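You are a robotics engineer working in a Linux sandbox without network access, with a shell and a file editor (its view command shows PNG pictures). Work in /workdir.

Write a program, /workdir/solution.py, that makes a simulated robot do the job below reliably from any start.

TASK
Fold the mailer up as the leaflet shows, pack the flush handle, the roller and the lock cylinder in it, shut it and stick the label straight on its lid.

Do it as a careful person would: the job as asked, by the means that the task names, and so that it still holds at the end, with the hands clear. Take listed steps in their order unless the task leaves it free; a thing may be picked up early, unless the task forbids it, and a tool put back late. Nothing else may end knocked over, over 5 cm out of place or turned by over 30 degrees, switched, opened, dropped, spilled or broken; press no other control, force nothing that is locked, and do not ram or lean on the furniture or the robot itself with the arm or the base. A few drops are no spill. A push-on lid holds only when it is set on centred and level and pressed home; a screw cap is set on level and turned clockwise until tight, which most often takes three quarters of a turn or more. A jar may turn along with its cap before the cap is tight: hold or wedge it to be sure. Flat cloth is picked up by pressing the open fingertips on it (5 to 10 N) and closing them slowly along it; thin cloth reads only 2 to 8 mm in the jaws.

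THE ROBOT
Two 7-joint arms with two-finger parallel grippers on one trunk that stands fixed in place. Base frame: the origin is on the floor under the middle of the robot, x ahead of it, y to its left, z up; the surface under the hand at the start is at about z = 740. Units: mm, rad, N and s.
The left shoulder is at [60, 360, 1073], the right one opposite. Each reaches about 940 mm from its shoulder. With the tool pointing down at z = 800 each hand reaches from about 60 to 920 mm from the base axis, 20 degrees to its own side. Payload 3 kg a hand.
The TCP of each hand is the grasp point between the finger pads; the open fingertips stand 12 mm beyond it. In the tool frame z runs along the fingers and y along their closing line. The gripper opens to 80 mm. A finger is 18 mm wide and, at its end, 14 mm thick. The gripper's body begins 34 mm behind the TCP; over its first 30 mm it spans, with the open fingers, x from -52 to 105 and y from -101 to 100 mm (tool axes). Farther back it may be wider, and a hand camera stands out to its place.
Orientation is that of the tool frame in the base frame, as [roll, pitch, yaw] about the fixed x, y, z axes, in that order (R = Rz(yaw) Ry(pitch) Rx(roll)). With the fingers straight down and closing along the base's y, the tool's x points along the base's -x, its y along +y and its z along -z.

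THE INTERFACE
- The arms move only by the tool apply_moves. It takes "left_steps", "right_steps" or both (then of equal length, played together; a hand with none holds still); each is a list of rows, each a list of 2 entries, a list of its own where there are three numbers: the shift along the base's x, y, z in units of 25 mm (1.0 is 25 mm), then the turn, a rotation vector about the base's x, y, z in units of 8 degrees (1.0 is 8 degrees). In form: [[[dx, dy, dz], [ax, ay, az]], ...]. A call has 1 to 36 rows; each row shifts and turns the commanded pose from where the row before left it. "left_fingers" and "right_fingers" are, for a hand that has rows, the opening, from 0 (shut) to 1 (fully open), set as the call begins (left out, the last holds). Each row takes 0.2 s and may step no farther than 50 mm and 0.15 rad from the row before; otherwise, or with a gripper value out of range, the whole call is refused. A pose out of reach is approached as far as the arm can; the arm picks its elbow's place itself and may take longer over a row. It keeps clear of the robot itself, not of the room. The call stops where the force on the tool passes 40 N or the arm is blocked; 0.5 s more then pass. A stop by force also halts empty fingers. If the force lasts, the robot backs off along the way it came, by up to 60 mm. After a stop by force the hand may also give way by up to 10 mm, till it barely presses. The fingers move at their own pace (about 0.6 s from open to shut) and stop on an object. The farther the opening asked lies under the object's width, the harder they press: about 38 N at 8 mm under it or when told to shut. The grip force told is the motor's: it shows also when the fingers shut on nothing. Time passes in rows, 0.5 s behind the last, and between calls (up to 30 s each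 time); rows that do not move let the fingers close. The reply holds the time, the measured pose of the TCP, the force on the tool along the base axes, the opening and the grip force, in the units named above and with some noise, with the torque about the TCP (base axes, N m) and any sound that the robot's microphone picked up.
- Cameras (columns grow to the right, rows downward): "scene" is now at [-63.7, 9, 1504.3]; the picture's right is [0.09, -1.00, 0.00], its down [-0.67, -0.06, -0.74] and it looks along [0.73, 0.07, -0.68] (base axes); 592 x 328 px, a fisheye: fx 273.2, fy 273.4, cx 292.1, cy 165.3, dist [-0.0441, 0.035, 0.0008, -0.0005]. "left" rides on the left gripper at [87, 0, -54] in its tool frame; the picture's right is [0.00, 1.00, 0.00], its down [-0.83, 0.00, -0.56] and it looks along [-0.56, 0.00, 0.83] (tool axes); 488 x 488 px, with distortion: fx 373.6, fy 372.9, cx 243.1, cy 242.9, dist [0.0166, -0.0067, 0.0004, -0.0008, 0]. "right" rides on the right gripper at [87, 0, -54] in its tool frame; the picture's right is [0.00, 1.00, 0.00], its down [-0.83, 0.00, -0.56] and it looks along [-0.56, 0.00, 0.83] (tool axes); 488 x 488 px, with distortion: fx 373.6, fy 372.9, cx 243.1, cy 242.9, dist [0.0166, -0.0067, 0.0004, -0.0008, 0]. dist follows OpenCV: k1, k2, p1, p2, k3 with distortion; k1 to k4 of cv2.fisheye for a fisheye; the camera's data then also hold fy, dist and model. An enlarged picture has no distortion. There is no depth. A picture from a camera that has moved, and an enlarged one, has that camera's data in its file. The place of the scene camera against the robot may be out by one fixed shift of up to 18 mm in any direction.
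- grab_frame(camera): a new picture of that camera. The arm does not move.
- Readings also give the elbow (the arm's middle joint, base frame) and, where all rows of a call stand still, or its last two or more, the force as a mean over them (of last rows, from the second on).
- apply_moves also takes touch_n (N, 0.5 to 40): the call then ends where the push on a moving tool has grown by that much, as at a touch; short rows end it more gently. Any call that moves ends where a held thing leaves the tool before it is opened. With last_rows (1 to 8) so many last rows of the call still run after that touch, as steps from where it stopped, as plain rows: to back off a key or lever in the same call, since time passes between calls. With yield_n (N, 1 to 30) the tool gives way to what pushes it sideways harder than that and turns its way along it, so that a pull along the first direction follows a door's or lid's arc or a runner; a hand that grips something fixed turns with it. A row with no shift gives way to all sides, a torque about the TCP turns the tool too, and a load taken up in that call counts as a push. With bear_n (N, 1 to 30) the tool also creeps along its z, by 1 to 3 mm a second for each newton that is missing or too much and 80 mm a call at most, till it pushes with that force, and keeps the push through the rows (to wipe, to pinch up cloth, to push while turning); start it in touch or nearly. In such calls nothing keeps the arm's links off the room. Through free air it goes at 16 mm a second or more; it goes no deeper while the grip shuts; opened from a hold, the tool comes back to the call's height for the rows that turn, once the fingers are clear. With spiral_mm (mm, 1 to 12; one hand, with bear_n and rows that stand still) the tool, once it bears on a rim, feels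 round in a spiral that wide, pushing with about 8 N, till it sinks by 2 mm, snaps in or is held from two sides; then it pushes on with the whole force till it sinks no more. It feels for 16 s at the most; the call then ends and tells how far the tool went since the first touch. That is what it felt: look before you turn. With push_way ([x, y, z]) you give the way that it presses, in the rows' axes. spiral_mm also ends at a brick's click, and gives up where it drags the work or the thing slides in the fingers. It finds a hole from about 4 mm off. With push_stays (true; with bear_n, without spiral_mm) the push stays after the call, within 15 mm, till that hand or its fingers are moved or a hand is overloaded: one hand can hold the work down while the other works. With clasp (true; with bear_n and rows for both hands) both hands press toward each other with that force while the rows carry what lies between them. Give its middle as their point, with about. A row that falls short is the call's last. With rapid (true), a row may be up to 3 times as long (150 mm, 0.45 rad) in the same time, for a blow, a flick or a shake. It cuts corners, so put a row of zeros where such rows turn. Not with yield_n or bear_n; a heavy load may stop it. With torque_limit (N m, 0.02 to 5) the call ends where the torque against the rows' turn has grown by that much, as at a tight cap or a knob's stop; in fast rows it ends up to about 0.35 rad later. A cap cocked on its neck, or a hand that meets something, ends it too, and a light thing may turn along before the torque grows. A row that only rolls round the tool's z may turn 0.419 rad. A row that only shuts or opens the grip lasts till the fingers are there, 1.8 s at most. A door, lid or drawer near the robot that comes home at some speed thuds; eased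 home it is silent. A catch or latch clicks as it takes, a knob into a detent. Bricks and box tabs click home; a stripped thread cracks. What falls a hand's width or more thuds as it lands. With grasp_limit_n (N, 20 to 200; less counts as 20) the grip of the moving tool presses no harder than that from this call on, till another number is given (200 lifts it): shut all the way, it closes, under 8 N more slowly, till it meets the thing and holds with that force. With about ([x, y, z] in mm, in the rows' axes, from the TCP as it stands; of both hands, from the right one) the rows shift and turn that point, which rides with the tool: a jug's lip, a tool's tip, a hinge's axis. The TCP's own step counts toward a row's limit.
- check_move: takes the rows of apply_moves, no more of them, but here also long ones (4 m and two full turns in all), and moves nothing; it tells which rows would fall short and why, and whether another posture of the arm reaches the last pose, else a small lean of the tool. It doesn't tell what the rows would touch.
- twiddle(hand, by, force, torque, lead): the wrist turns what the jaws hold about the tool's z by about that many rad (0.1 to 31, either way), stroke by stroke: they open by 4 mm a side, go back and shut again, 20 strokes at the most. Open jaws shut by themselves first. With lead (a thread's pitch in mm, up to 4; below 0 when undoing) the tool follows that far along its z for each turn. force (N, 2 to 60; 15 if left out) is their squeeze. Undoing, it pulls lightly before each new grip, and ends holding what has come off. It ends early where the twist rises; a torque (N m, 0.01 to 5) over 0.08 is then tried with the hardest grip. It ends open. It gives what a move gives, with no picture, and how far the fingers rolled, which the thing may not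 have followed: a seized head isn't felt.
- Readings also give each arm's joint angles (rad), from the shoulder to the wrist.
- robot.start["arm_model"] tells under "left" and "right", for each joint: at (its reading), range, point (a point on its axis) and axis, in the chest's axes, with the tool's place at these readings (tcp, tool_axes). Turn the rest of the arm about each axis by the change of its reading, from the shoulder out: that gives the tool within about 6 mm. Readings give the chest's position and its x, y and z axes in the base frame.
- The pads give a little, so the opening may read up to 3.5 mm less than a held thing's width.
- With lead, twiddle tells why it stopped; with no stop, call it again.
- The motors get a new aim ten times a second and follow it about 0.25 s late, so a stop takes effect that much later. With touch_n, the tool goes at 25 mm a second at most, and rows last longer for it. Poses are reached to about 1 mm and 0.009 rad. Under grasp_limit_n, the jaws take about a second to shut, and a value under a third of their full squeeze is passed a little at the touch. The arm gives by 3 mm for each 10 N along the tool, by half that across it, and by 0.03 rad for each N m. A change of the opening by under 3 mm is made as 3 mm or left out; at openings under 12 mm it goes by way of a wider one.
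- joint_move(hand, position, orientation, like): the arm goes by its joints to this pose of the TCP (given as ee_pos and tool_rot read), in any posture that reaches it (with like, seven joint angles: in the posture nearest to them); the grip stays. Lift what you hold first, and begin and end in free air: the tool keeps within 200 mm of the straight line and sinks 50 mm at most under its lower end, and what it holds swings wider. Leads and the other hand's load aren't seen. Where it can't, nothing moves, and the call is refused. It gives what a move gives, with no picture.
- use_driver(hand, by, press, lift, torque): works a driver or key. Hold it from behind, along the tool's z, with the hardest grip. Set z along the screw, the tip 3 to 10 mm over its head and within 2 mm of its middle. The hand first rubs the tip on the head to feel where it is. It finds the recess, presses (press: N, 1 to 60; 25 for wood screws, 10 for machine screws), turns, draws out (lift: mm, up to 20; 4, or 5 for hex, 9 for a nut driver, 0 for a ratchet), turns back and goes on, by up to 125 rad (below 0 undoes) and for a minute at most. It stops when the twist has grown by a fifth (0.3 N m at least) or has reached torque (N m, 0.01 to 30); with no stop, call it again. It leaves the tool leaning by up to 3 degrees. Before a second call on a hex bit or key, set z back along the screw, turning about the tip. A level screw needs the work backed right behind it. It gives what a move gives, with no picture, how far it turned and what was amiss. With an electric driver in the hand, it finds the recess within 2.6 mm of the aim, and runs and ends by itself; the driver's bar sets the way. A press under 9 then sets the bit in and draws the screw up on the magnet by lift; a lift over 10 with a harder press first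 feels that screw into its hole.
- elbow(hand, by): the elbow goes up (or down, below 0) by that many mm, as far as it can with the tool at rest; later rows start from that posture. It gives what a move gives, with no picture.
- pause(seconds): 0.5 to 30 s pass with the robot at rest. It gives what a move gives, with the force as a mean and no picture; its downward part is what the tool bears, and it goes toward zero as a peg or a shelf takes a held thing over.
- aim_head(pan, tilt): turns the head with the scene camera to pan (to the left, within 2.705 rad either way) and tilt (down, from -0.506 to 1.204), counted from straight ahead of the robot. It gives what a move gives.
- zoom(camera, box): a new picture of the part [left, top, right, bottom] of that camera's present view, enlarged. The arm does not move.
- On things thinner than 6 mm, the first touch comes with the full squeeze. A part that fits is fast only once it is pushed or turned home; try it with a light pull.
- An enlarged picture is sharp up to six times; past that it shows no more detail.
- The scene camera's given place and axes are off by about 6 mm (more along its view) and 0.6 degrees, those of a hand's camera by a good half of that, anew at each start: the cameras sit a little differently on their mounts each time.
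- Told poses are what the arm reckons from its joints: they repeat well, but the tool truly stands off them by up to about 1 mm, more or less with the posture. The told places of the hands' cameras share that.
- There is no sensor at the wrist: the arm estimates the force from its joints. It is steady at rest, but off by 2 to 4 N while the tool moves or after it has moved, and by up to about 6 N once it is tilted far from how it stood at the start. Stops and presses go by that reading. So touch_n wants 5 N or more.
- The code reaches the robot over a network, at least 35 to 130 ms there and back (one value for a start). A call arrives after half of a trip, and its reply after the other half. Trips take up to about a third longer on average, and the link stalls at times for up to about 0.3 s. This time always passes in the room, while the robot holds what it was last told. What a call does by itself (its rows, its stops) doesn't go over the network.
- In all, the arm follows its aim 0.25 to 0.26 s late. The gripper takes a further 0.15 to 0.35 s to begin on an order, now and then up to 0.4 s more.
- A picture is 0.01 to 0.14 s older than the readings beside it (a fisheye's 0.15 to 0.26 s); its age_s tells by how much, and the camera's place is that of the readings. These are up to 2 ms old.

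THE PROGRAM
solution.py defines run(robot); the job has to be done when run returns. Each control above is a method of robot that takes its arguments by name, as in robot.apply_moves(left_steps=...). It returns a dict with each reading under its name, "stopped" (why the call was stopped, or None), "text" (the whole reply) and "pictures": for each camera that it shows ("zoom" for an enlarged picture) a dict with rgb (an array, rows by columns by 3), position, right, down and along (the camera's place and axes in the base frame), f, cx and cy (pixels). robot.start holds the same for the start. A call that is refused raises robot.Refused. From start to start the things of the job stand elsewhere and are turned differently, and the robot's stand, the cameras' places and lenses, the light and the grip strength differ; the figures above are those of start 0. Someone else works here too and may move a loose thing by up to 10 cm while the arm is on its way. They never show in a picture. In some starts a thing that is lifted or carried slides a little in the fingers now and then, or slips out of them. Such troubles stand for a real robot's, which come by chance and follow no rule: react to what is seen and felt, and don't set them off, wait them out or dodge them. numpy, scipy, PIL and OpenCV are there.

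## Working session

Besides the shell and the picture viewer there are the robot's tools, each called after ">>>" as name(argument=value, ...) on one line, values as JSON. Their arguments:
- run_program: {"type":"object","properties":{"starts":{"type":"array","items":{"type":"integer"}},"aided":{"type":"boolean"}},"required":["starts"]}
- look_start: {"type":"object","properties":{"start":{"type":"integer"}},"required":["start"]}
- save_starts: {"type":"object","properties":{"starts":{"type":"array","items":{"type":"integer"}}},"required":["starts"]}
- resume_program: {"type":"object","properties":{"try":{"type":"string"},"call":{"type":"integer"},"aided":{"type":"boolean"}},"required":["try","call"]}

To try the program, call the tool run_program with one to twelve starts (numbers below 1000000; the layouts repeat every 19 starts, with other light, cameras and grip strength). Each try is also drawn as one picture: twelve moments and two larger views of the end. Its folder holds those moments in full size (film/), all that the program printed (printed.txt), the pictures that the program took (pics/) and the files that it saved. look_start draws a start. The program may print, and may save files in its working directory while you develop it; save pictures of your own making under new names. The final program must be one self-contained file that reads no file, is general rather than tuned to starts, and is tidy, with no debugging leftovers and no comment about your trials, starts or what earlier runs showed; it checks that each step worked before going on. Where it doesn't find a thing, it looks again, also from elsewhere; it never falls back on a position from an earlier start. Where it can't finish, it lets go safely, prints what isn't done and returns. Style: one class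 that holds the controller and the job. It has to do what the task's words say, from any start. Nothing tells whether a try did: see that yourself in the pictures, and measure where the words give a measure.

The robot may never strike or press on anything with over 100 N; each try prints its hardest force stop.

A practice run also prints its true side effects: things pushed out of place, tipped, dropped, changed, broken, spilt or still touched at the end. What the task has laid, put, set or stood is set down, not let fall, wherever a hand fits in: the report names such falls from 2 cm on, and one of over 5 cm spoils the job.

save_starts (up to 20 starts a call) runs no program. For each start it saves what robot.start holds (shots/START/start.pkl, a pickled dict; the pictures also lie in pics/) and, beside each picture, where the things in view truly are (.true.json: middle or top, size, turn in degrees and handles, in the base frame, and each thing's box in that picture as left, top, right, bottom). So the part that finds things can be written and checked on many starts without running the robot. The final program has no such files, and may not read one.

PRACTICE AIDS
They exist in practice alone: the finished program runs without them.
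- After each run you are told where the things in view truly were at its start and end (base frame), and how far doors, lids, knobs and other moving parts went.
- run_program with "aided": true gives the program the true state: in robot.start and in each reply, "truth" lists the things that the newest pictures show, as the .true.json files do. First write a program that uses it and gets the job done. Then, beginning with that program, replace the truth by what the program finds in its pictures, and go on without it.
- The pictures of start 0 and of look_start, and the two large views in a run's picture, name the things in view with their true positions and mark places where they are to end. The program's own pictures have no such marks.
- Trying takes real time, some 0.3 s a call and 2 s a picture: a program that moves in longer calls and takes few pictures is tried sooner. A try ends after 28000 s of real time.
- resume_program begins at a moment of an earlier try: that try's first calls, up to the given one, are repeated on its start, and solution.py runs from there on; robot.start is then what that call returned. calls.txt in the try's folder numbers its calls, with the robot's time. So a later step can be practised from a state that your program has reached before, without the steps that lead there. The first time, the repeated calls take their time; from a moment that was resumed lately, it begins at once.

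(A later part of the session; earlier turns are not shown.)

```bash
cd /workdir; ls -R runs/002_start12; cat runs/002_start12/calls.txt; cut -c1-900 runs/002_start12/printed.txt
```

```text
runs/002_start12:
calls.txt
film
film.png
pics
printed.txt
solution.py

runs/002_start12/film:
00_0s.png
01_0s.png
02_0s.png
03_6s.png
04_6s.png
05_6s.png
06_6s.png
07_6s.png
08_6s.png
09_9s.png
10_9s.png
11_9s.png

runs/002_start12/pics:
000_left.json
000_left.png
000_right.json
000_right.png
000_scene.json
000_scene.png
003_zoom.json
003_zoom.png
004_zoom.json
004_zoom.png
005_zoom.json
005_zoom.png
006_zoom.json
006_zoom.png
009_zoom.json
009_zoom.png
010_zoom.json
010_zoom.png
011_zoom.json
011_zoom.png
012_zoom.json
012_zoom.png
1 1.6 s apply_moves
2 3.3 s apply_moves
3 3.4 s zoom
4 3.4 s zoom
5 3.5 s zoom
6 3.6 s zoom
7 6.2 s apply_moves
8 6.2 s zoom
9 6.3 s zoom
10 6.4 s zoom
11 6.5 s zoom
12 9.5 s apply_moves
['Refused', 'start']
[{"name": "mailer", "centre": [455.0, 38.0, 741.0], "size": [216.0, 113.0, 3.0], "yaw": 170.0, "tilt": 0, "foot_top_z": [740.0, 743.0]}, {"name": "flush handle", "centre": [520.0, 229.0, 748.0], "size": [110.0, 32.0, 17.0], "yaw": 95.0, "tilt": 0, "foot_top_z": [740.0, 757.0]}, {"name": "mailer inside", "top": [454.0, 34.0, 743.0], "size": [172.0, 86.0], "yaw": 170.0}, {"name": "roller", "centre": [632.0, 228.0, 748.0], "size": [90.0, 31.0, 17.0], "yaw": -18.0, "tilt": 0, "foot_top_z": [740.0, 757.0]}, {"name": "lock cylinder", "centre": [430.0, 285.0, 747.0], "size": [60.0, 32.0, 17.0], "yaw": -82.0, "tilt": 8, "foot_top_z": [737.0, 758.0]}, {"name": "label", "centre": [429.0, -385.0, 815.0], "size": [76.0, 90.0, 0.0], "yaw": -90.0, "tilt": 0, "foot_top_z": [814.0, 816.0]}, {"name": "mailer left lid wing", "centre": [542.0, -151.0, 741.0], "handles":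 [[560.0, -166.0, 741.0]], "moves": "
time: 1.6
left_ee_pos: [399.7, 400.6, 1050.3]
left_tool_rot: [-3.138, 0.001, -3.142]
left_force: [-0.6, -0.9, -0.3]
left_torque: [0.1, -0.1, 0.08]
left_opening: 80.0
left_finger_force: 0.1
left_joint angles: [-0.031, -0.634, -0.086, 2.724, -0.054, 1.051, -0.073]
left_elbow: [-61.2, 363.0, 1376.1]
right_ee_pos: [602.8, -166.7, 1000.7]
right_tool_rot: [-3.141, 0.0, -3.14]
right_force: [2.4, 2.2, -1.1]
right_torque: [-0.1, 0.28, -0.06]
right_opening: 80.0
right_finger_force: 0.1
right_joint angles: [0.25, 0.161, 0.094, 2.054, -0.019, 0.93, 0.354]
right_elbow: [185.0, -319.9, 1371.9]
left joints allow a turn about the tool's z of: [4.538, -3.142]
chest position: [0.2, -0.0, 1073.1]
chest axes: [[1.0, 0.0, 0.0], [0.0, 1.0, 0.0001], [0.0, -0.0001, 1.0]]
head pan, tilt: [0.042, 0.93]
dict_keys(['stopped', 'text', 'time', 'left_ee_pos', 'left_tool_rot', 'left_force', 'left_torque', 'left_opening', 'left_finger_force', 'left_joint angles', 'left_elbow', 'right_ee_pos', 'right_tool_rot', 'right_force', 'right_torque', 'right_opening', 'right_finger_force', 'right_joint angles', 'right_elbow', "left joints allow a turn about the tool's z of", 'chest position', 'chest axes', 'head pan, tilt', 'truth', 'pictures']) dict_keys([])
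1.00 times; it has an f, cx and cy of its own {'position': array([ 417.9,  -50. , 1003.9]), 'right': array([ 1.1e-03,  1.0e+00, -5.0e-04]), 'down': array([ 4.395e-01, -1.000e-04,  8.983e-01]), 'along': array([ 0.8983, -0.0012, -0.4395]), 'f': 375.1, 'cx': 242.6, 'cy': 243.0, 'age_s': 0.015} (488, 488, 3)
[{"name": "mailer", "centre": [455.0, 38.0, 741.0], "size": [216.0, 113.0, 3.0], "yaw": 170.0, "tilt": 0, "foot_top_z": [740.0, 743.0]}, {"name": "flush handle", "centre": [520.0, 229.0, 748.0], "size": [110.0, 32.0, 17.0], "yaw": 95.0, "tilt": 0, "foot_top_z": [740.0, 757.0]}, {"name": "mailer inside", "top": [454.0, 34.0, 743.0], "size": [172.0, 86.0], "yaw": 170.0}, {"name": "roller", "centre": [632.0, 228.0, 748.0], "size": [90.0, 31.0, 17.0], "yaw": -18.0, "tilt": 0, "foot_top_z": [740.0, 757.0]}, {"name": "lock cylinder", "centre": [430.0, 285.0, 747.0], "size": [60.0, 32.0, 17.0], "yaw": -82.0, "tilt": 8, "foot_top_z": [737.0, 758.0]}, {"name": "label", "centre": [429.0, -385.0, 815.0], "size": [76.0, 90.0, 0.0], "yaw": -90.0, "tilt": 0, "foot_top_z": [814.0, 816.0]}, {"name": "folded blue work t-shirt", "centre": [458.0, 580.0, 769.0], "size": [286.0, 372.0, 20.0], "yaw": -89.0, 
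```

```bash
cd /workdir; python3 -c "
import cv2, numpy as np
d='runs/002_start12/pics/'
a=[cv2.imread(d+f'00{i}_zoom.png') for i in (3,4,5,6)]
print([x.shape for x in a])
a=[cv2.rotate(x,cv2.ROTATE_180) for x in a]
cv2.imwrite('v/a.png',np.vstack([np.hstack(a[:2]),np.hstack(a[2:])]))
a=[cv2.imread(d+f'{i:03d}_zoom.png') for i in (9,10,11,12)]
print([x.shape for x in a])
h=max(x.shape[0] for x in a)
cv2.imwrite('v/b.png',np.hstack([np.pad(x,((0,h-x.shape[0]),(0,0),(0,0))) for x in a]))
"
```

```text
[(488, 488, 3), (488, 488, 3), (488, 488, 3), (488, 488, 3)]
[(592, 592, 3), (592, 592, 3), (592, 592, 3), (592, 592, 3)]
```

View /workdir/v/a.png

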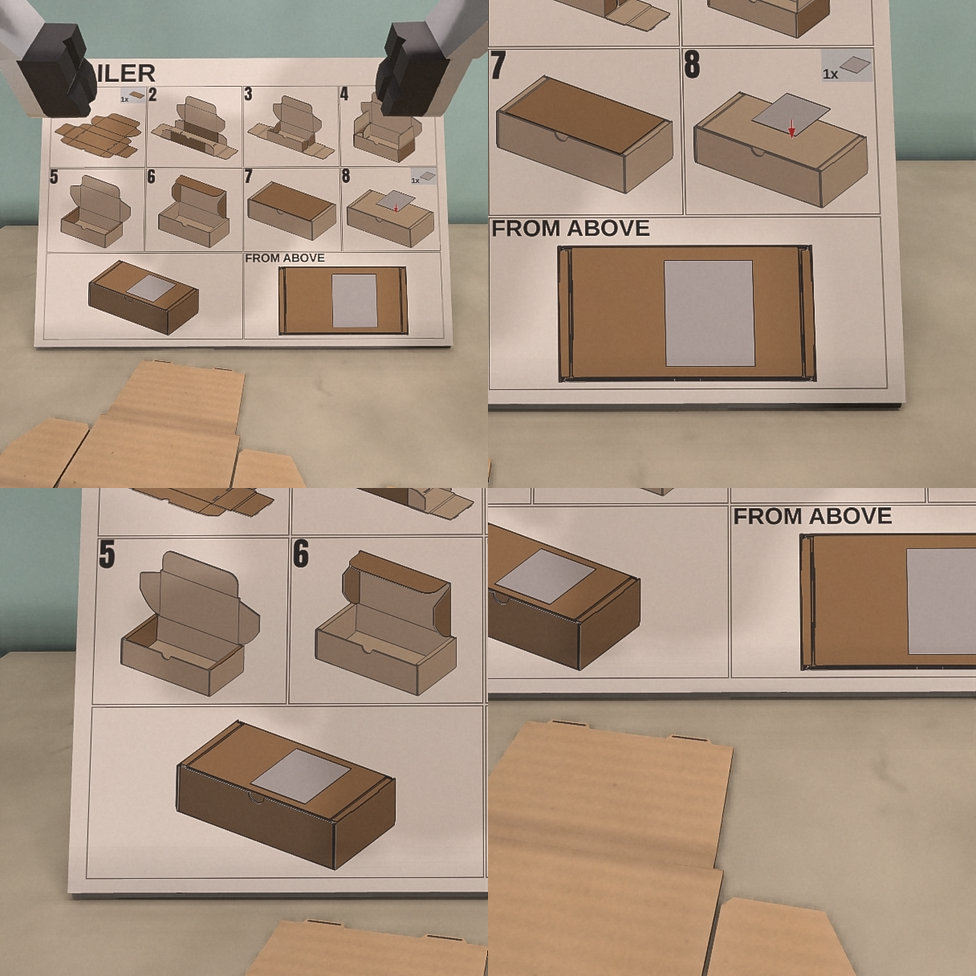

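View /workdir/v/b.png

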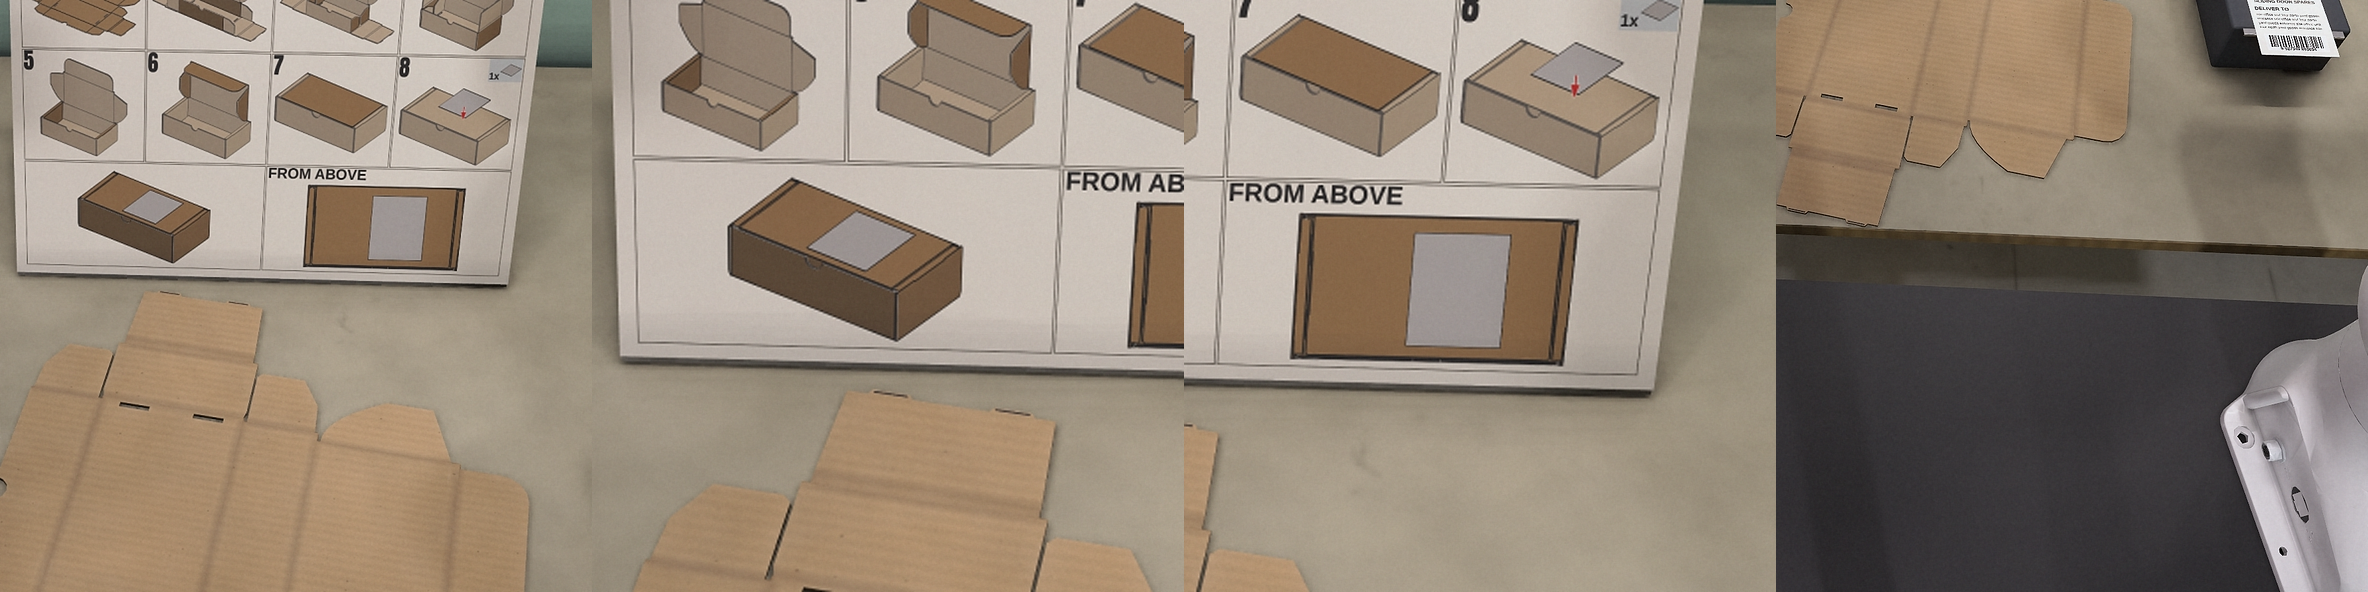

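```bash
cd /workdir; cat > solution.py <<'EOF'
import numpy as np, cv2, pickle, json
from scipy.spatial.transform import Rotation as Rot

def run(robot):
    st = robot.start
    def pose(r, h): return np.array(r[h+'_ee_pos']), Rot.from_euler('xyz', r[h+'_tool_rot'])
    def go(r, h, p, R, **k):
        p0, R0 = pose(r, h)
        d = np.array(p)-p0; rv = (R*R0.inv()).as_rotvec()
        n = int(max(np.linalg.norm(d)/40, np.linalg.norm(rv)/0.12))+1
        rows = [[list(d/n/25), list(np.degrees(rv)/n/8)]]*n
        return robot.apply_moves(**{h+'_steps': rows}, **k)
    down = Rot.from_euler('xyz', [np.pi, 0, np.pi])
    r = go(st, 'left', [400, 400, 1050], down)
    r = go(r, 'right', [520, -50, 1050], Rot.from_euler('y', -30, degrees=True)*down)
    z = robot.zoom(camera='right', box=[0, 0, 488, 488])
    for b in ([350,225,450,325],[255,225,355,325],[160,225,260,325],[60,225,160,325]):
        robot.zoom(camera='right', box=b)
    r = go(r, 'right', [400, -400, 1050], down)
    for b in ([265,50,325,110],[315,50,375,110]):
        robot.zoom(camera='scene', box=b)
    Rv = Rot.from_euler('y', 34, degrees=True)*down
    r = go(r, 'right', [340, -20, 1130], Rv)
    robot.grab_frame(camera='right')
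    print(json.dumps(robot.grab_frame(camera='right').get('truth')))
    for b in ([0,0,244,244],[244,0,488,244],[0,244,244,488],[244,244,488,488],[122,122,366,366]):
        robot.zoom(camera='right', box=b)
    r = go(r, 'right', [330, -385, 920], down)
    print(json.dumps(robot.grab_frame(camera='right').get('truth')))
    r = go(r, 'right', [280, -385, 850], Rot.from_euler('y', -45, degrees=True)*down)
    robot.grab_frame(camera='right')
    r = go(r, 'right', [300, -385, 900], down)
    r = go(r, 'right', [400, -250, 830], Rot.from_euler('z', -90, degrees=True)*Rot.from_euler('y', -30, degrees=True)*down)
    robot.grab_frame(camera='right')
    r = go(r, 'right', [400, -250, 1000], down, right_fingers=0.0)
    robot.grab_frame(camera='right')
    r = go(r, 'right', [400, -150, 1100], Rot.from_euler('y', -60, degrees=True)*down, right_fingers=0.0)
    robot.grab_frame(camera='scene')
EOF
```

```text
(no output)
```

>>> run_program(starts=[12], aided=true)

```text
start 12: the program ran to its end; ended at 19 s after 29 calls; force stops 0; side effects: none; picture: runs/003_start12/film.png
truly, at the start (base frame, mm): mailer middle [455.0, 38.0, 741.0], turned 170.0 degrees; flush handle middle [520.0, 229.0, 748.0], turned 95.0 degrees; mailer inside top [454.0, 34.0, 743.0], turned 170.0 degrees; roller middle [632.0, 228.0, 748.0], turned -18.0 degrees; lock cylinder middle [430.0, 285.0, 747.0], turned -82.0 degrees; label middle [429.0, -385.0, 815.0], turned -90.0 degrees; mailer left lid wing middle [542.0, -151.0, 741.0], turned to 0.0 degrees (shut 90.0, open 0.0); mailer left back ear middle [568.0, -68.0, 741.0], turned to 0.0 degrees (shut 90.0, open 0.0); leaflet middle [805.0, -50.0, 873.0], turned -90.0 degrees; mailer left wall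 top middle [623.0, 9.0, 741.0], turned to 0.0 degrees (shut 90.0, open 0.0); mailer left inner wall middle [655.0, 3.0, 741.0], turned to 0.0 degrees (shut 90.0, open 0.0); mailer lid middle [426.0, -130.0, 741.0], turned to -0.0 degrees (shut 90.0, open 0.0); mailer left outer wall middle [591.0, 14.0, 741.0], turned to -0.0 degrees (shut 90.0, open 0.0); mailer tuck flap middle [412.0, -210.0, 741.0], turned to -0.0 degrees (shut 90.0, open 0.0); mailer back wall middle [440.0, -47.0, 741.0], turned to -0.0 degrees (shut 90.0, open 0.0); mailer front wall middle [470.0, 123.0, 741.0], turned to 0.0 degrees (shut 90.0, open 0.0)
truly, at the end (base frame, mm): mailer middle [455.0, 38.0, 741.0], turned 170.0 degrees; flush handle middle [520.0, 229.0, 748.0], turned 95.0 degrees; mailer inside top [454.0, 34.0, 743.0], turned 170.0 degrees; roller middle [632.0, 228.0, 748.0], turned -18.0 degrees; lock cylinder middle [430.0, 285.0, 747.0], turned -82.0 degrees; label middle [429.0, -385.0, 815.0], turned -90.0 degrees; folded blue work t-shirt middle [458.0, 580.0, 769.0], turned -89.0 degrees; folded blue work t-shirt middle [453.0, 582.0, 749.0], turned -91.0 degrees; mailer lid middle [426.0, -130.0, 741.0], turned to -0.0 degrees (shut 90.0, open 0.0); mailer tuck flap middle [412.0, -210.0, 741.0], turned to -0.0 degrees (shut 90.0, open 0.0); mailer right lid wing middle [309.0, -110.0, 741.0], turned to 0.0 degrees (shut 90.0, open 0.0); mailer back wall middle [440.0, -47.0, 741.0], turned to -0.0 degrees (shut 90.0, open 0.0); mailer left lid wing middle [542.0, -151.0, 741.0], turned to 0.0 degrees (shut 90.0, open 0.0); mailer right back ear middle [313.0, -23.0, 741.0], turned to 0.0 degrees (shut 90.0, open 0.0); mailer left back ear middle [568.0, -68.0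, 741.0], turned to 0.0 degrees (shut 90.0, open 0.0); label feeder middle [467.0, -385.0, 777.0], turned -90.0 degrees
truly, parts that move: mailer left lid wing turns from 90 (shut) to 0 (open) degrees: 0 at the start, 0 to 0 on the way, 0 at the end; mailer left back ear turns from 90 (shut) to 0 (open) degrees: 0 at the start, 0 to 0 on the way, 0 at the end; mailer left wall top turns from 90 (shut) to 0 (open) degrees: 0 at the start, 0 to 0 on the way, 0 at the end; mailer left inner wall turns from 90 (shut) to 0 (open) degrees: 0 at the start, 0 to 0 on the way, 0 at the end; mailer lid turns from 90 (shut) to 0 (open) degrees: -0 at the start, -0 to -0 on the way, -0 at the end; mailer left outer wall turns from 90 (shut) to 0 (open) degrees: -0 at the start, -0 to -0 on the way, -0 at the end; mailer tuck flap turns from 90 (shut) to 0 (open) degrees: -0 at the start, -0 to -0 on the way, -0 at the end; mailer back wall turns from 90 (shut) to 0 (open) degrees: -0 at the start, -0 to -0 on the way, -0 at the end
 "axis": [-0.99, 0.17, 0.0], "pivot": [435.0, -76.0, 741.0], "now": -0.0, "shut_open": [90.0, 0.0]}]
[{"name": "mailer", "centre": [455.0, 38.0, 741.0], "size": [216.0, 113.0, 3.0], "yaw": 170.0, "tilt": 0, "foot_top_z": [740.0, 743.0]}, {"name": "flush handle", "centre": [520.0, 229.0, 748.0], "size": [110.0, 32.0, 17.0], "yaw": 95.0, "tilt": 0, "foot_top_z": [740.0, 757.0]}, {"name": "mailer inside", "top": [454.0, 34.0, 743.0], "size": [172.0, 86.0], "yaw": 170.0}, {"name": "roller", "centre": [632.0, 228.0, 748.0], "size": [90.0, 31.0, 17.0], "yaw": -18.0, "tilt": 0, "foot_top_z": [740.0, 757.0]}, {"name": "lock cylinder", "centre": [430.0, 285.0, 747.0], "size": [60.0, 32.0, 17.0], "yaw": -82.0, "tilt": 8, "foot_top_z": [737.0, 758.0]}, {"name":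 "label", "centre": [429.0, -385.0, 815.0], "size": [76.0, 90.0, 0.0], "yaw": -90.0, "tilt": 0, "foot_top_z": [814.0, 816.0]}, {"name": "label feeder", "centre": [467.0, -385.0, 777.0], "size": [120.0, 118.0, 75.0], "yaw": -90.0, "tilt": 0, "foot_top_z": [740.0, 815.0]}, {"name": "mailer tuck flap", "centre": [412.0, -210.0, 741.0], "handles": [[409.0, -227.0, 741.0]], "moves": "turns", "axis": [-0.99, 0.17, 0.0], "pivot": [416.0, -184.0, 741.0], "now": -0.0, "shut_open": [90.0, 0.0]}, {"name": "louvre slat", "centre": [341.0, -645.0, 764.0], "size": [188.0, 3.0, 38.0], "yaw": -90.0, "tilt": 0, "foot_top_z": [745.0, 783.0]}, {"name": "louvre slat", "centre": [311.0, -645.0, 764.0], "size": [188.0, 3.0, 38.0], "yaw": -90.0, "tilt": 0, "foot_top_z": [745.0, 783.0]}, {"name": "louvre slat", "centre": [371.0, -645.0, 764.0], "size": [188.0, 3.0, 38.0], "yaw": -90.0, "tilt": 0, "foot_top_z": [745.0, 783.0]}, {"name": "louvre slat", "centre": [401.0, -645.0, 764.0], "size": [188.0, 3.0, 38.0], "yaw": -90.0, "tilt": 0, "foot_top_z": [745.0, 783.0]}, {"name": "louvre slat", "centre": [431.0, -645.0, 764.0], "size": [188.0, 3.0, 38.0], "yaw": -90.0, "tilt": 0, "foot_top_z": [745.0, 783.0]}, {"name": "mailer lid", "centre": [426.0, -130.0, 741.0], "moves": "turns", "axis": [-0.99, 0.17, 0.0], "pivot": [435.0, -76.0, 741.0], "now": -0.0, "shut_open": [90.0, 0.0]}, {"name": "mailer right lid wing", "centre": [309.0, -110.0, 741.0], "handles": [[287.0, -118.0, 741.0]], "moves": "turns", "axis": [0.17, 0.99, 0.0], "pivot": [330.0, -112.0, 741.0], "now": 0.0, "shut_open": [90.0, 0.0]}, {"name": "louvre slat", "centre": [461.0, -645.0, 764.0], "size": [188.0, 3.0, 38.0], "yaw": -90.0, "tilt": 0, "foot_top_z": [745.0, 783.0]}]
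```

```bash
cd /workdir; cat > mont.py <<'EOF'
import cv2, numpy as np, sys
def mont(files, out, cols=3, scale=1.0, rot=False):
    a=[cv2.imread(f) for f in files]
    if rot: a=[cv2.rotate(x,cv2.ROTATE_180) for x in a]
    a=[cv2.resize(x,None,fx=scale,fy=scale,interpolation=cv2.INTER_AREA if scale<1 else cv2.INTER_CUBIC) for x in a]
    for x,f in zip(a,files): cv2.putText(x,f.split('/')[-1][:-4],(3,14),cv2.FONT_HERSHEY_SIMPLEX,0.5,(0,255,255),1)
    h=max(x.shape[0] for x in a); w=max(x.shape[1] for x in a)
    a=[np.pad(x,((0,h-x.shape[0]),(0,w-x.shape[1]),(0,0))) for x in a]
    while len(a)%cols: a.append(a[0]*0)
    cv2.imwrite(out,np.vstack([np.hstack(a[i:i+cols]) for i in range(0,len(a),cols)]))
if __name__=='__main__':
    mont(sys.argv[4:],sys.argv[1],int(sys.argv[2]),abs(float(sys.argv[3])),float(sys.argv[3])<0)
EOF
d=runs/003_start12/pics; ls $d/*.png | tr '\n' ' '; python3 mont.py v/a.png 4 -1 $d/00[4-7]_zoom.png;  python3 mont.py v/b.png 3 1 $d/01[3-9]_*.png; python3 mont.py v/c.png 3 1 $d/02*.png $d/03*.png
```

```text
runs/003_start12/pics/000_left.png runs/003_start12/pics/000_right.png runs/003_start12/pics/000_scene.png runs/003_start12/pics/003_zoom.png runs/003_start12/pics/004_zoom.png runs/003_start12/pics/005_zoom.png runs/003_start12/pics/006_zoom.png runs/003_start12/pics/007_zoom.png runs/003_start12/pics/010_zoom.png runs/003_start12/pics/011_zoom.png runs/003_start12/pics/013_right.png runs/003_start12/pics/014_right.png runs/003_start12/pics/015_zoom.png runs/003_start12/pics/016_zoom.png runs/003_start12/pics/017_zoom.png runs/003_start12/pics/018_zoom.png runs/003_start12/pics/019_zoom.png runs/003_start12/pics/022_right.png runs/003_start12/pics/024_right.png runs/003_start12/pics/027_right.png runs/003_start12/pics/029_right.png runs/003_start12/pics/032_scene.png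 
```

View /workdir/v/a.png

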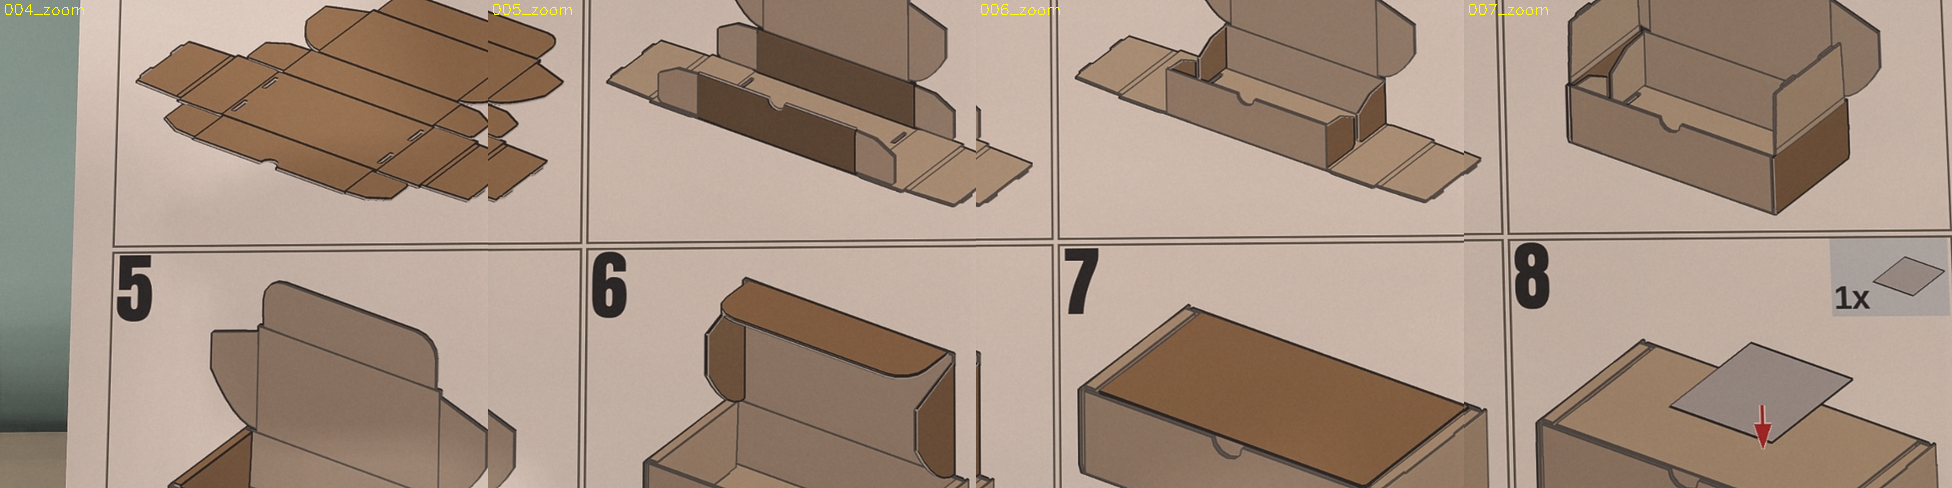

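View /workdir/v/b.png

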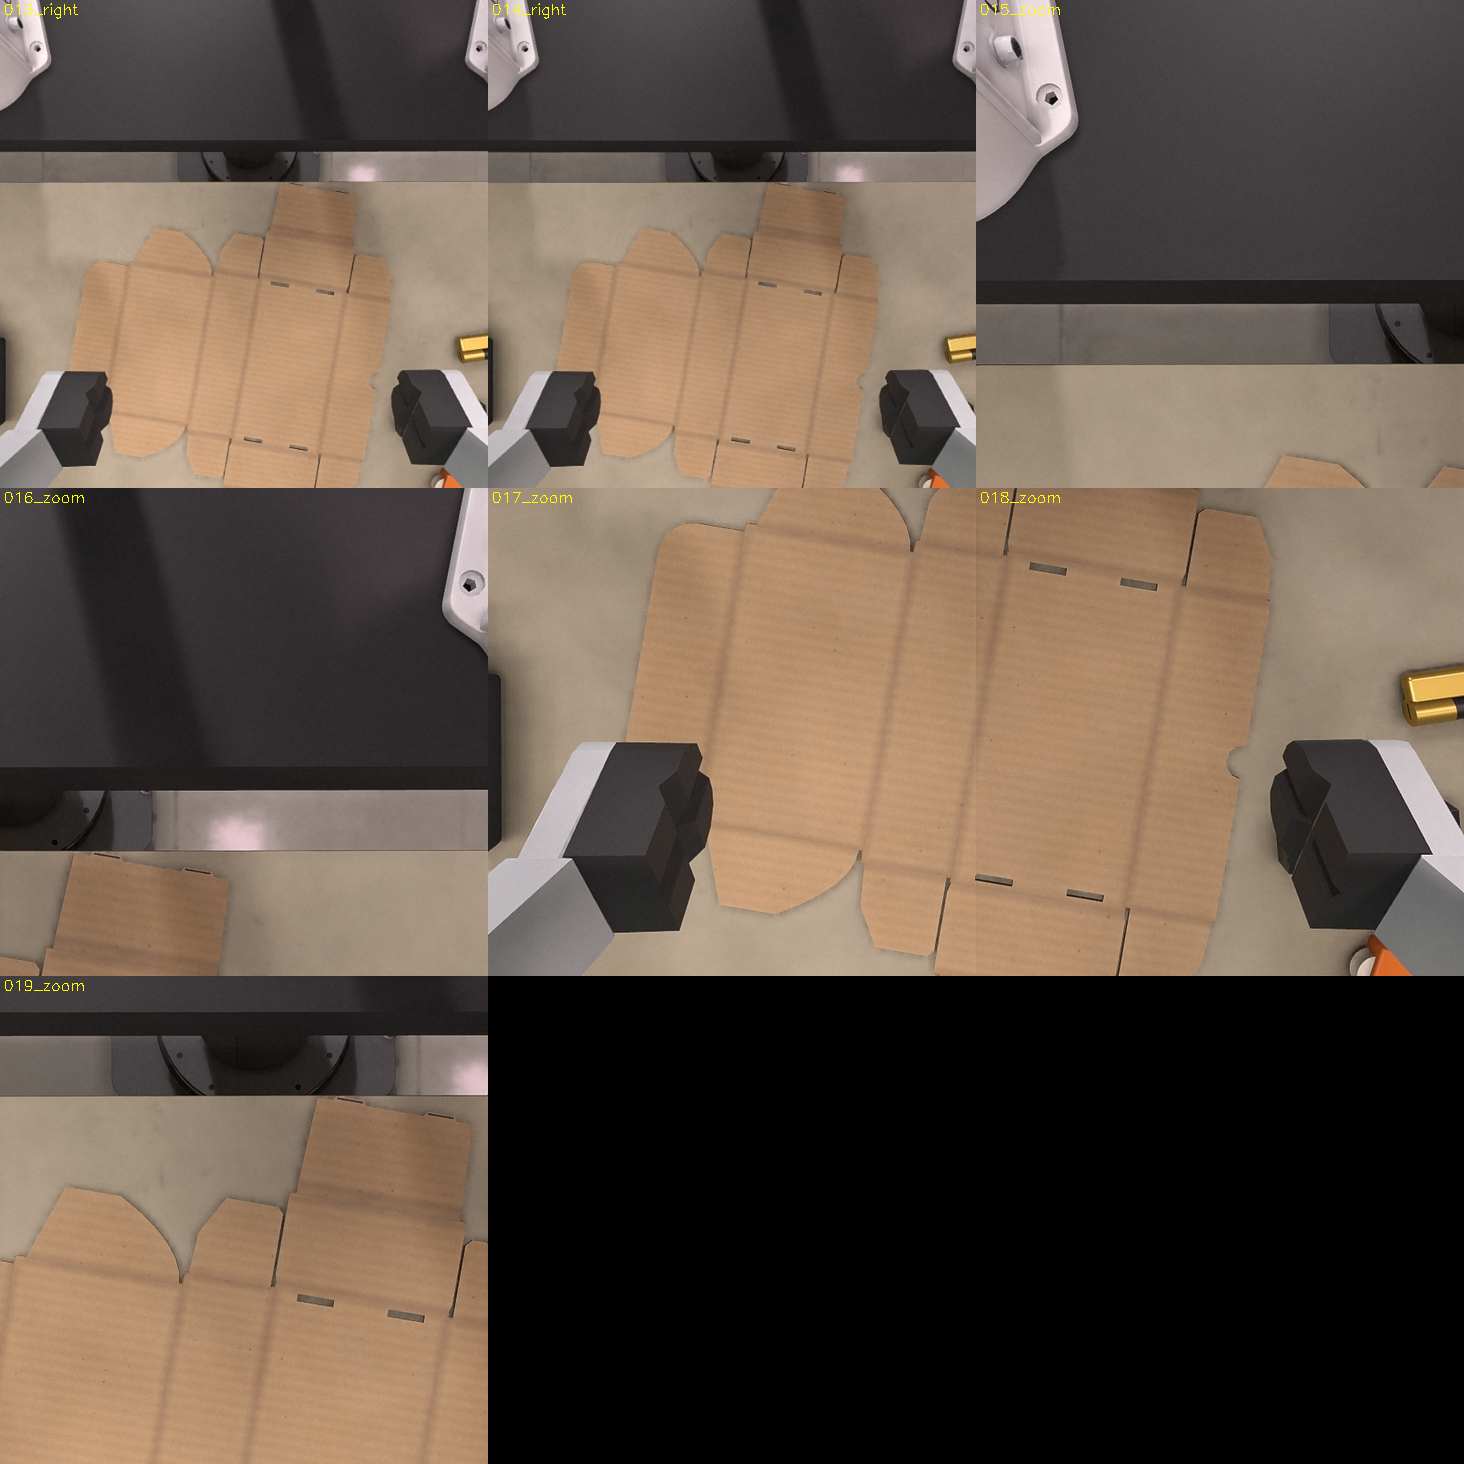

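View /workdir/v/c.png

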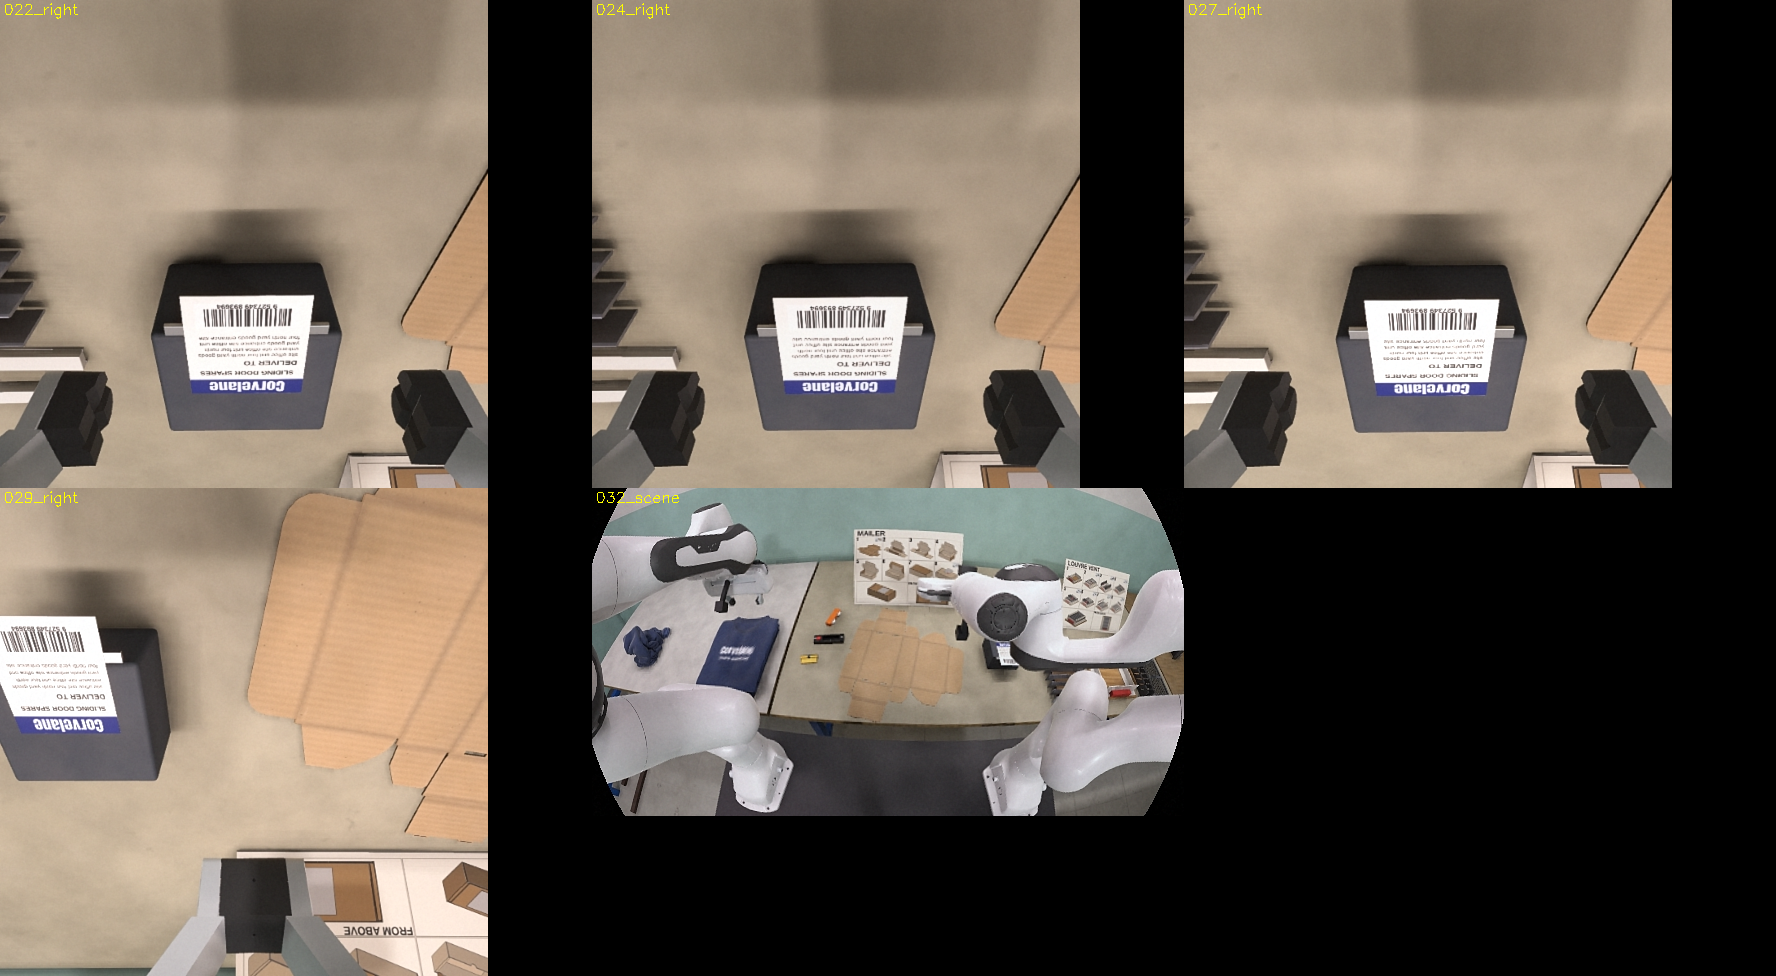

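```bash
cd /workdir; cat > dev.py <<'EOF'
import numpy as np, cv2, json
def load(path):
    c=json.load(open(path[:-4]+'.json'))
    c={k:(np.array(v) if isinstance(v,list) else v) for k,v in c.items()}
    c['rgb']=cv2.imread(path)[:,:,::-1].copy()
    return c
def project(c,P):
    d=np.asarray(P,float)-c['position']
    x=d@c['right']; y=d@c['down']; z=d@c['along']
    a=x/z; b=y/z
    m=c.get('model')
    if m=='fisheye':
        r=np.hypot(a,b)+1e-12; t=np.arctan(r); k=c['dist']
        s=t*(1+k[0]*t**2+k[1]*t**4+k[2]*t**6+k[3]*t**8)/r
        a=a*s;b=b*s
    elif m=='radial':
        k1,k2,p1,p2,k3=c['dist']; r2=a*a+b*b; s=1+k1*r2+k2*r2**2+k3*r2**3
        a,b=a*s+2*p1*a*b+p2*(r2+2*a*a), b*s+p1*(r2+2*b*b)+2*p2*a*b
    return np.stack([c['f']*a+c['cx'],c.get('fy',c['f'])*b+c['cy']],-1)
def ortho(c,o,yaw,xr,yr,z,res):
    xs=np.arange(xr[0],xr[1],res); ys=np.arange(yr[1],yr[0],-res)
    X,Y=np.meshgrid(xs,ys); t=np.radians(yaw)
    P=np.stack([o[0]+X*np.cos(t)-Y*np.sin(t),o[1]+X*np.sin(t)+Y*np.cos(t),X*0+z],-1)
    uv=project(c,P).astype(np.float32)
    return cv2.remap(c['rgb'],uv[...,0],uv[...,1],cv2.INTER_CUBIC)
EOF
python3 -c "
from dev import *
d='runs/003_start12/pics/'
acc=None
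for n in ['014_right','019_zoom','016_zoom','017_zoom','018_zoom']:
    o=ortho(load(d+n+'.png'),(455,38),170,(-250,250),(-130,290),743,1/3.)
    if acc is None: acc=o
    else:
        m=cv2.erode((o.sum(2)>0).astype(np.uint8),np.ones((9,9)))>0; acc[m]=o[m]
acc=acc[:,:,::-1].copy()
for x in range(-240,250,20):
    cv2.line(acc,((x+250)*3,0),((x+250)*3,8),(255,0,0)); cv2.putText(acc,str(x),((x+250)*3-12,20),0,0.4,(255,0,0))
for y in range(-120,290,20):
    cv2.line(acc,(0,(290-y)*3),(8,(290-y)*3),(255,0,0)); cv2.putText(acc,str(y),(10,(290-y)*3+4),0,0.4,(255,0,0))
cv2.imwrite('v/a.png',acc)
import glob
# joint table in mailer frame
from collections import defaultdict
D=defaultdict(list)
for i in range(19):
    T={}
    for c in ['scene','left','right']:
        for t in json.load(open(f'shots/{i}/pics/000_{c}.true.json'))['things']: T[t['name']]=t
    m=T['mailer']; t=np.radians(m['yaw']); R=np.array([[np.cos(t),-np.sin(t),0],[np.sin(t),np.cos(t),0],[0,0,1]])
    for n,x in T.items():
        if 'pivot' in x: D[n].append(np.r_[(np.array(x['pivot'])-m['centre'])@R,(np.array(x['centre'])-m['centre'])@R,np.array(x['axis'])@R, (np.array(x.get('handles',[m['centre']])[0])-m['centre'])@R])
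np.set_printoptions(precision=1,suppress=True,linewidth=200)
for n in sorted(D): print(n,len(D[n]),np.mean(D[n],0))
"
```

```text
mailer back wall 14 [ 0.1 56.7  0.   0.2 86.3  0.   1.  -0.   0.   0.   0.   0. ]
mailer front wall 4 [ -0.2 -56.3   0.   -0.2 -85.8   0.   -1.   -0.    0.    0.    0.    0. ]
mailer left back ear 12 [-104.7   87.     0.  -129.4   85.     0.     0.     1.     0.  -149.2   81.     0. ]
mailer left front ear 6 [-104.8  -86.8    0.  -129.9  -84.7    0.    -0.     1.     0.  -149.4  -81.     0. ]
mailer left inner wall 9 [-174.1   -0.1    0.  -203.    -0.1    0.    -0.     1.     0.  -224.3    0.     0. ]
mailer left lid wing 14 [ -96.3  168.9    0.  -117.8  171.6    0.     0.     1.     0.  -138.1  183.4    0. ]
mailer left outer wall 6 [-108.4   -0.     0.  -137.9   -0.2    0.    -0.     1.     0.     0.     0.     0. ]
mailer left wall top 7 [-167.4   -0.2    0.  -170.9   -0.3    0.     0.     1.     0.     0.     0.     0. ]
mailer lid 15 [  0.3 115.5   0.    0.6 170.4   0.    1.   -0.    0.    0.    0.    0. ]
mailer right back ear 16 [105.1  86.5   0.  130.1  84.2   0.   -0.   -1.    0.  149.7  80.2   0. ]
mailer right front ear 7 [104.7 -87.2   0.  129.5 -85.1   0.   -0.   -1.    0.  149.1 -81.3   0. ]
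mailer right inner wall 14 [174.2  -0.7   0.  203.2  -0.8   0.   -0.   -1.    0.  224.4  -0.8   0. ]
mailer right lid wing 16 [ 97.5 168.4   0.  119.1 170.8   0.   -0.   -1.    0.  139.6 182.3   0. ]
mailer right outer wall 13 [108.3  -0.3   0.  138.   -0.3   0.   -0.   -1.    0.    0.    0.    0. ]
mailer right wall top 13 [167.3  -0.6   0.  170.8  -0.5   0.   -0.   -1.    0.    0.    0.    0. ]
mailer tuck flap 10 [  1.2 225.1   0.    1.2 251.4   0.    1.   -0.    0.    1.4 269.2   0. ]
```

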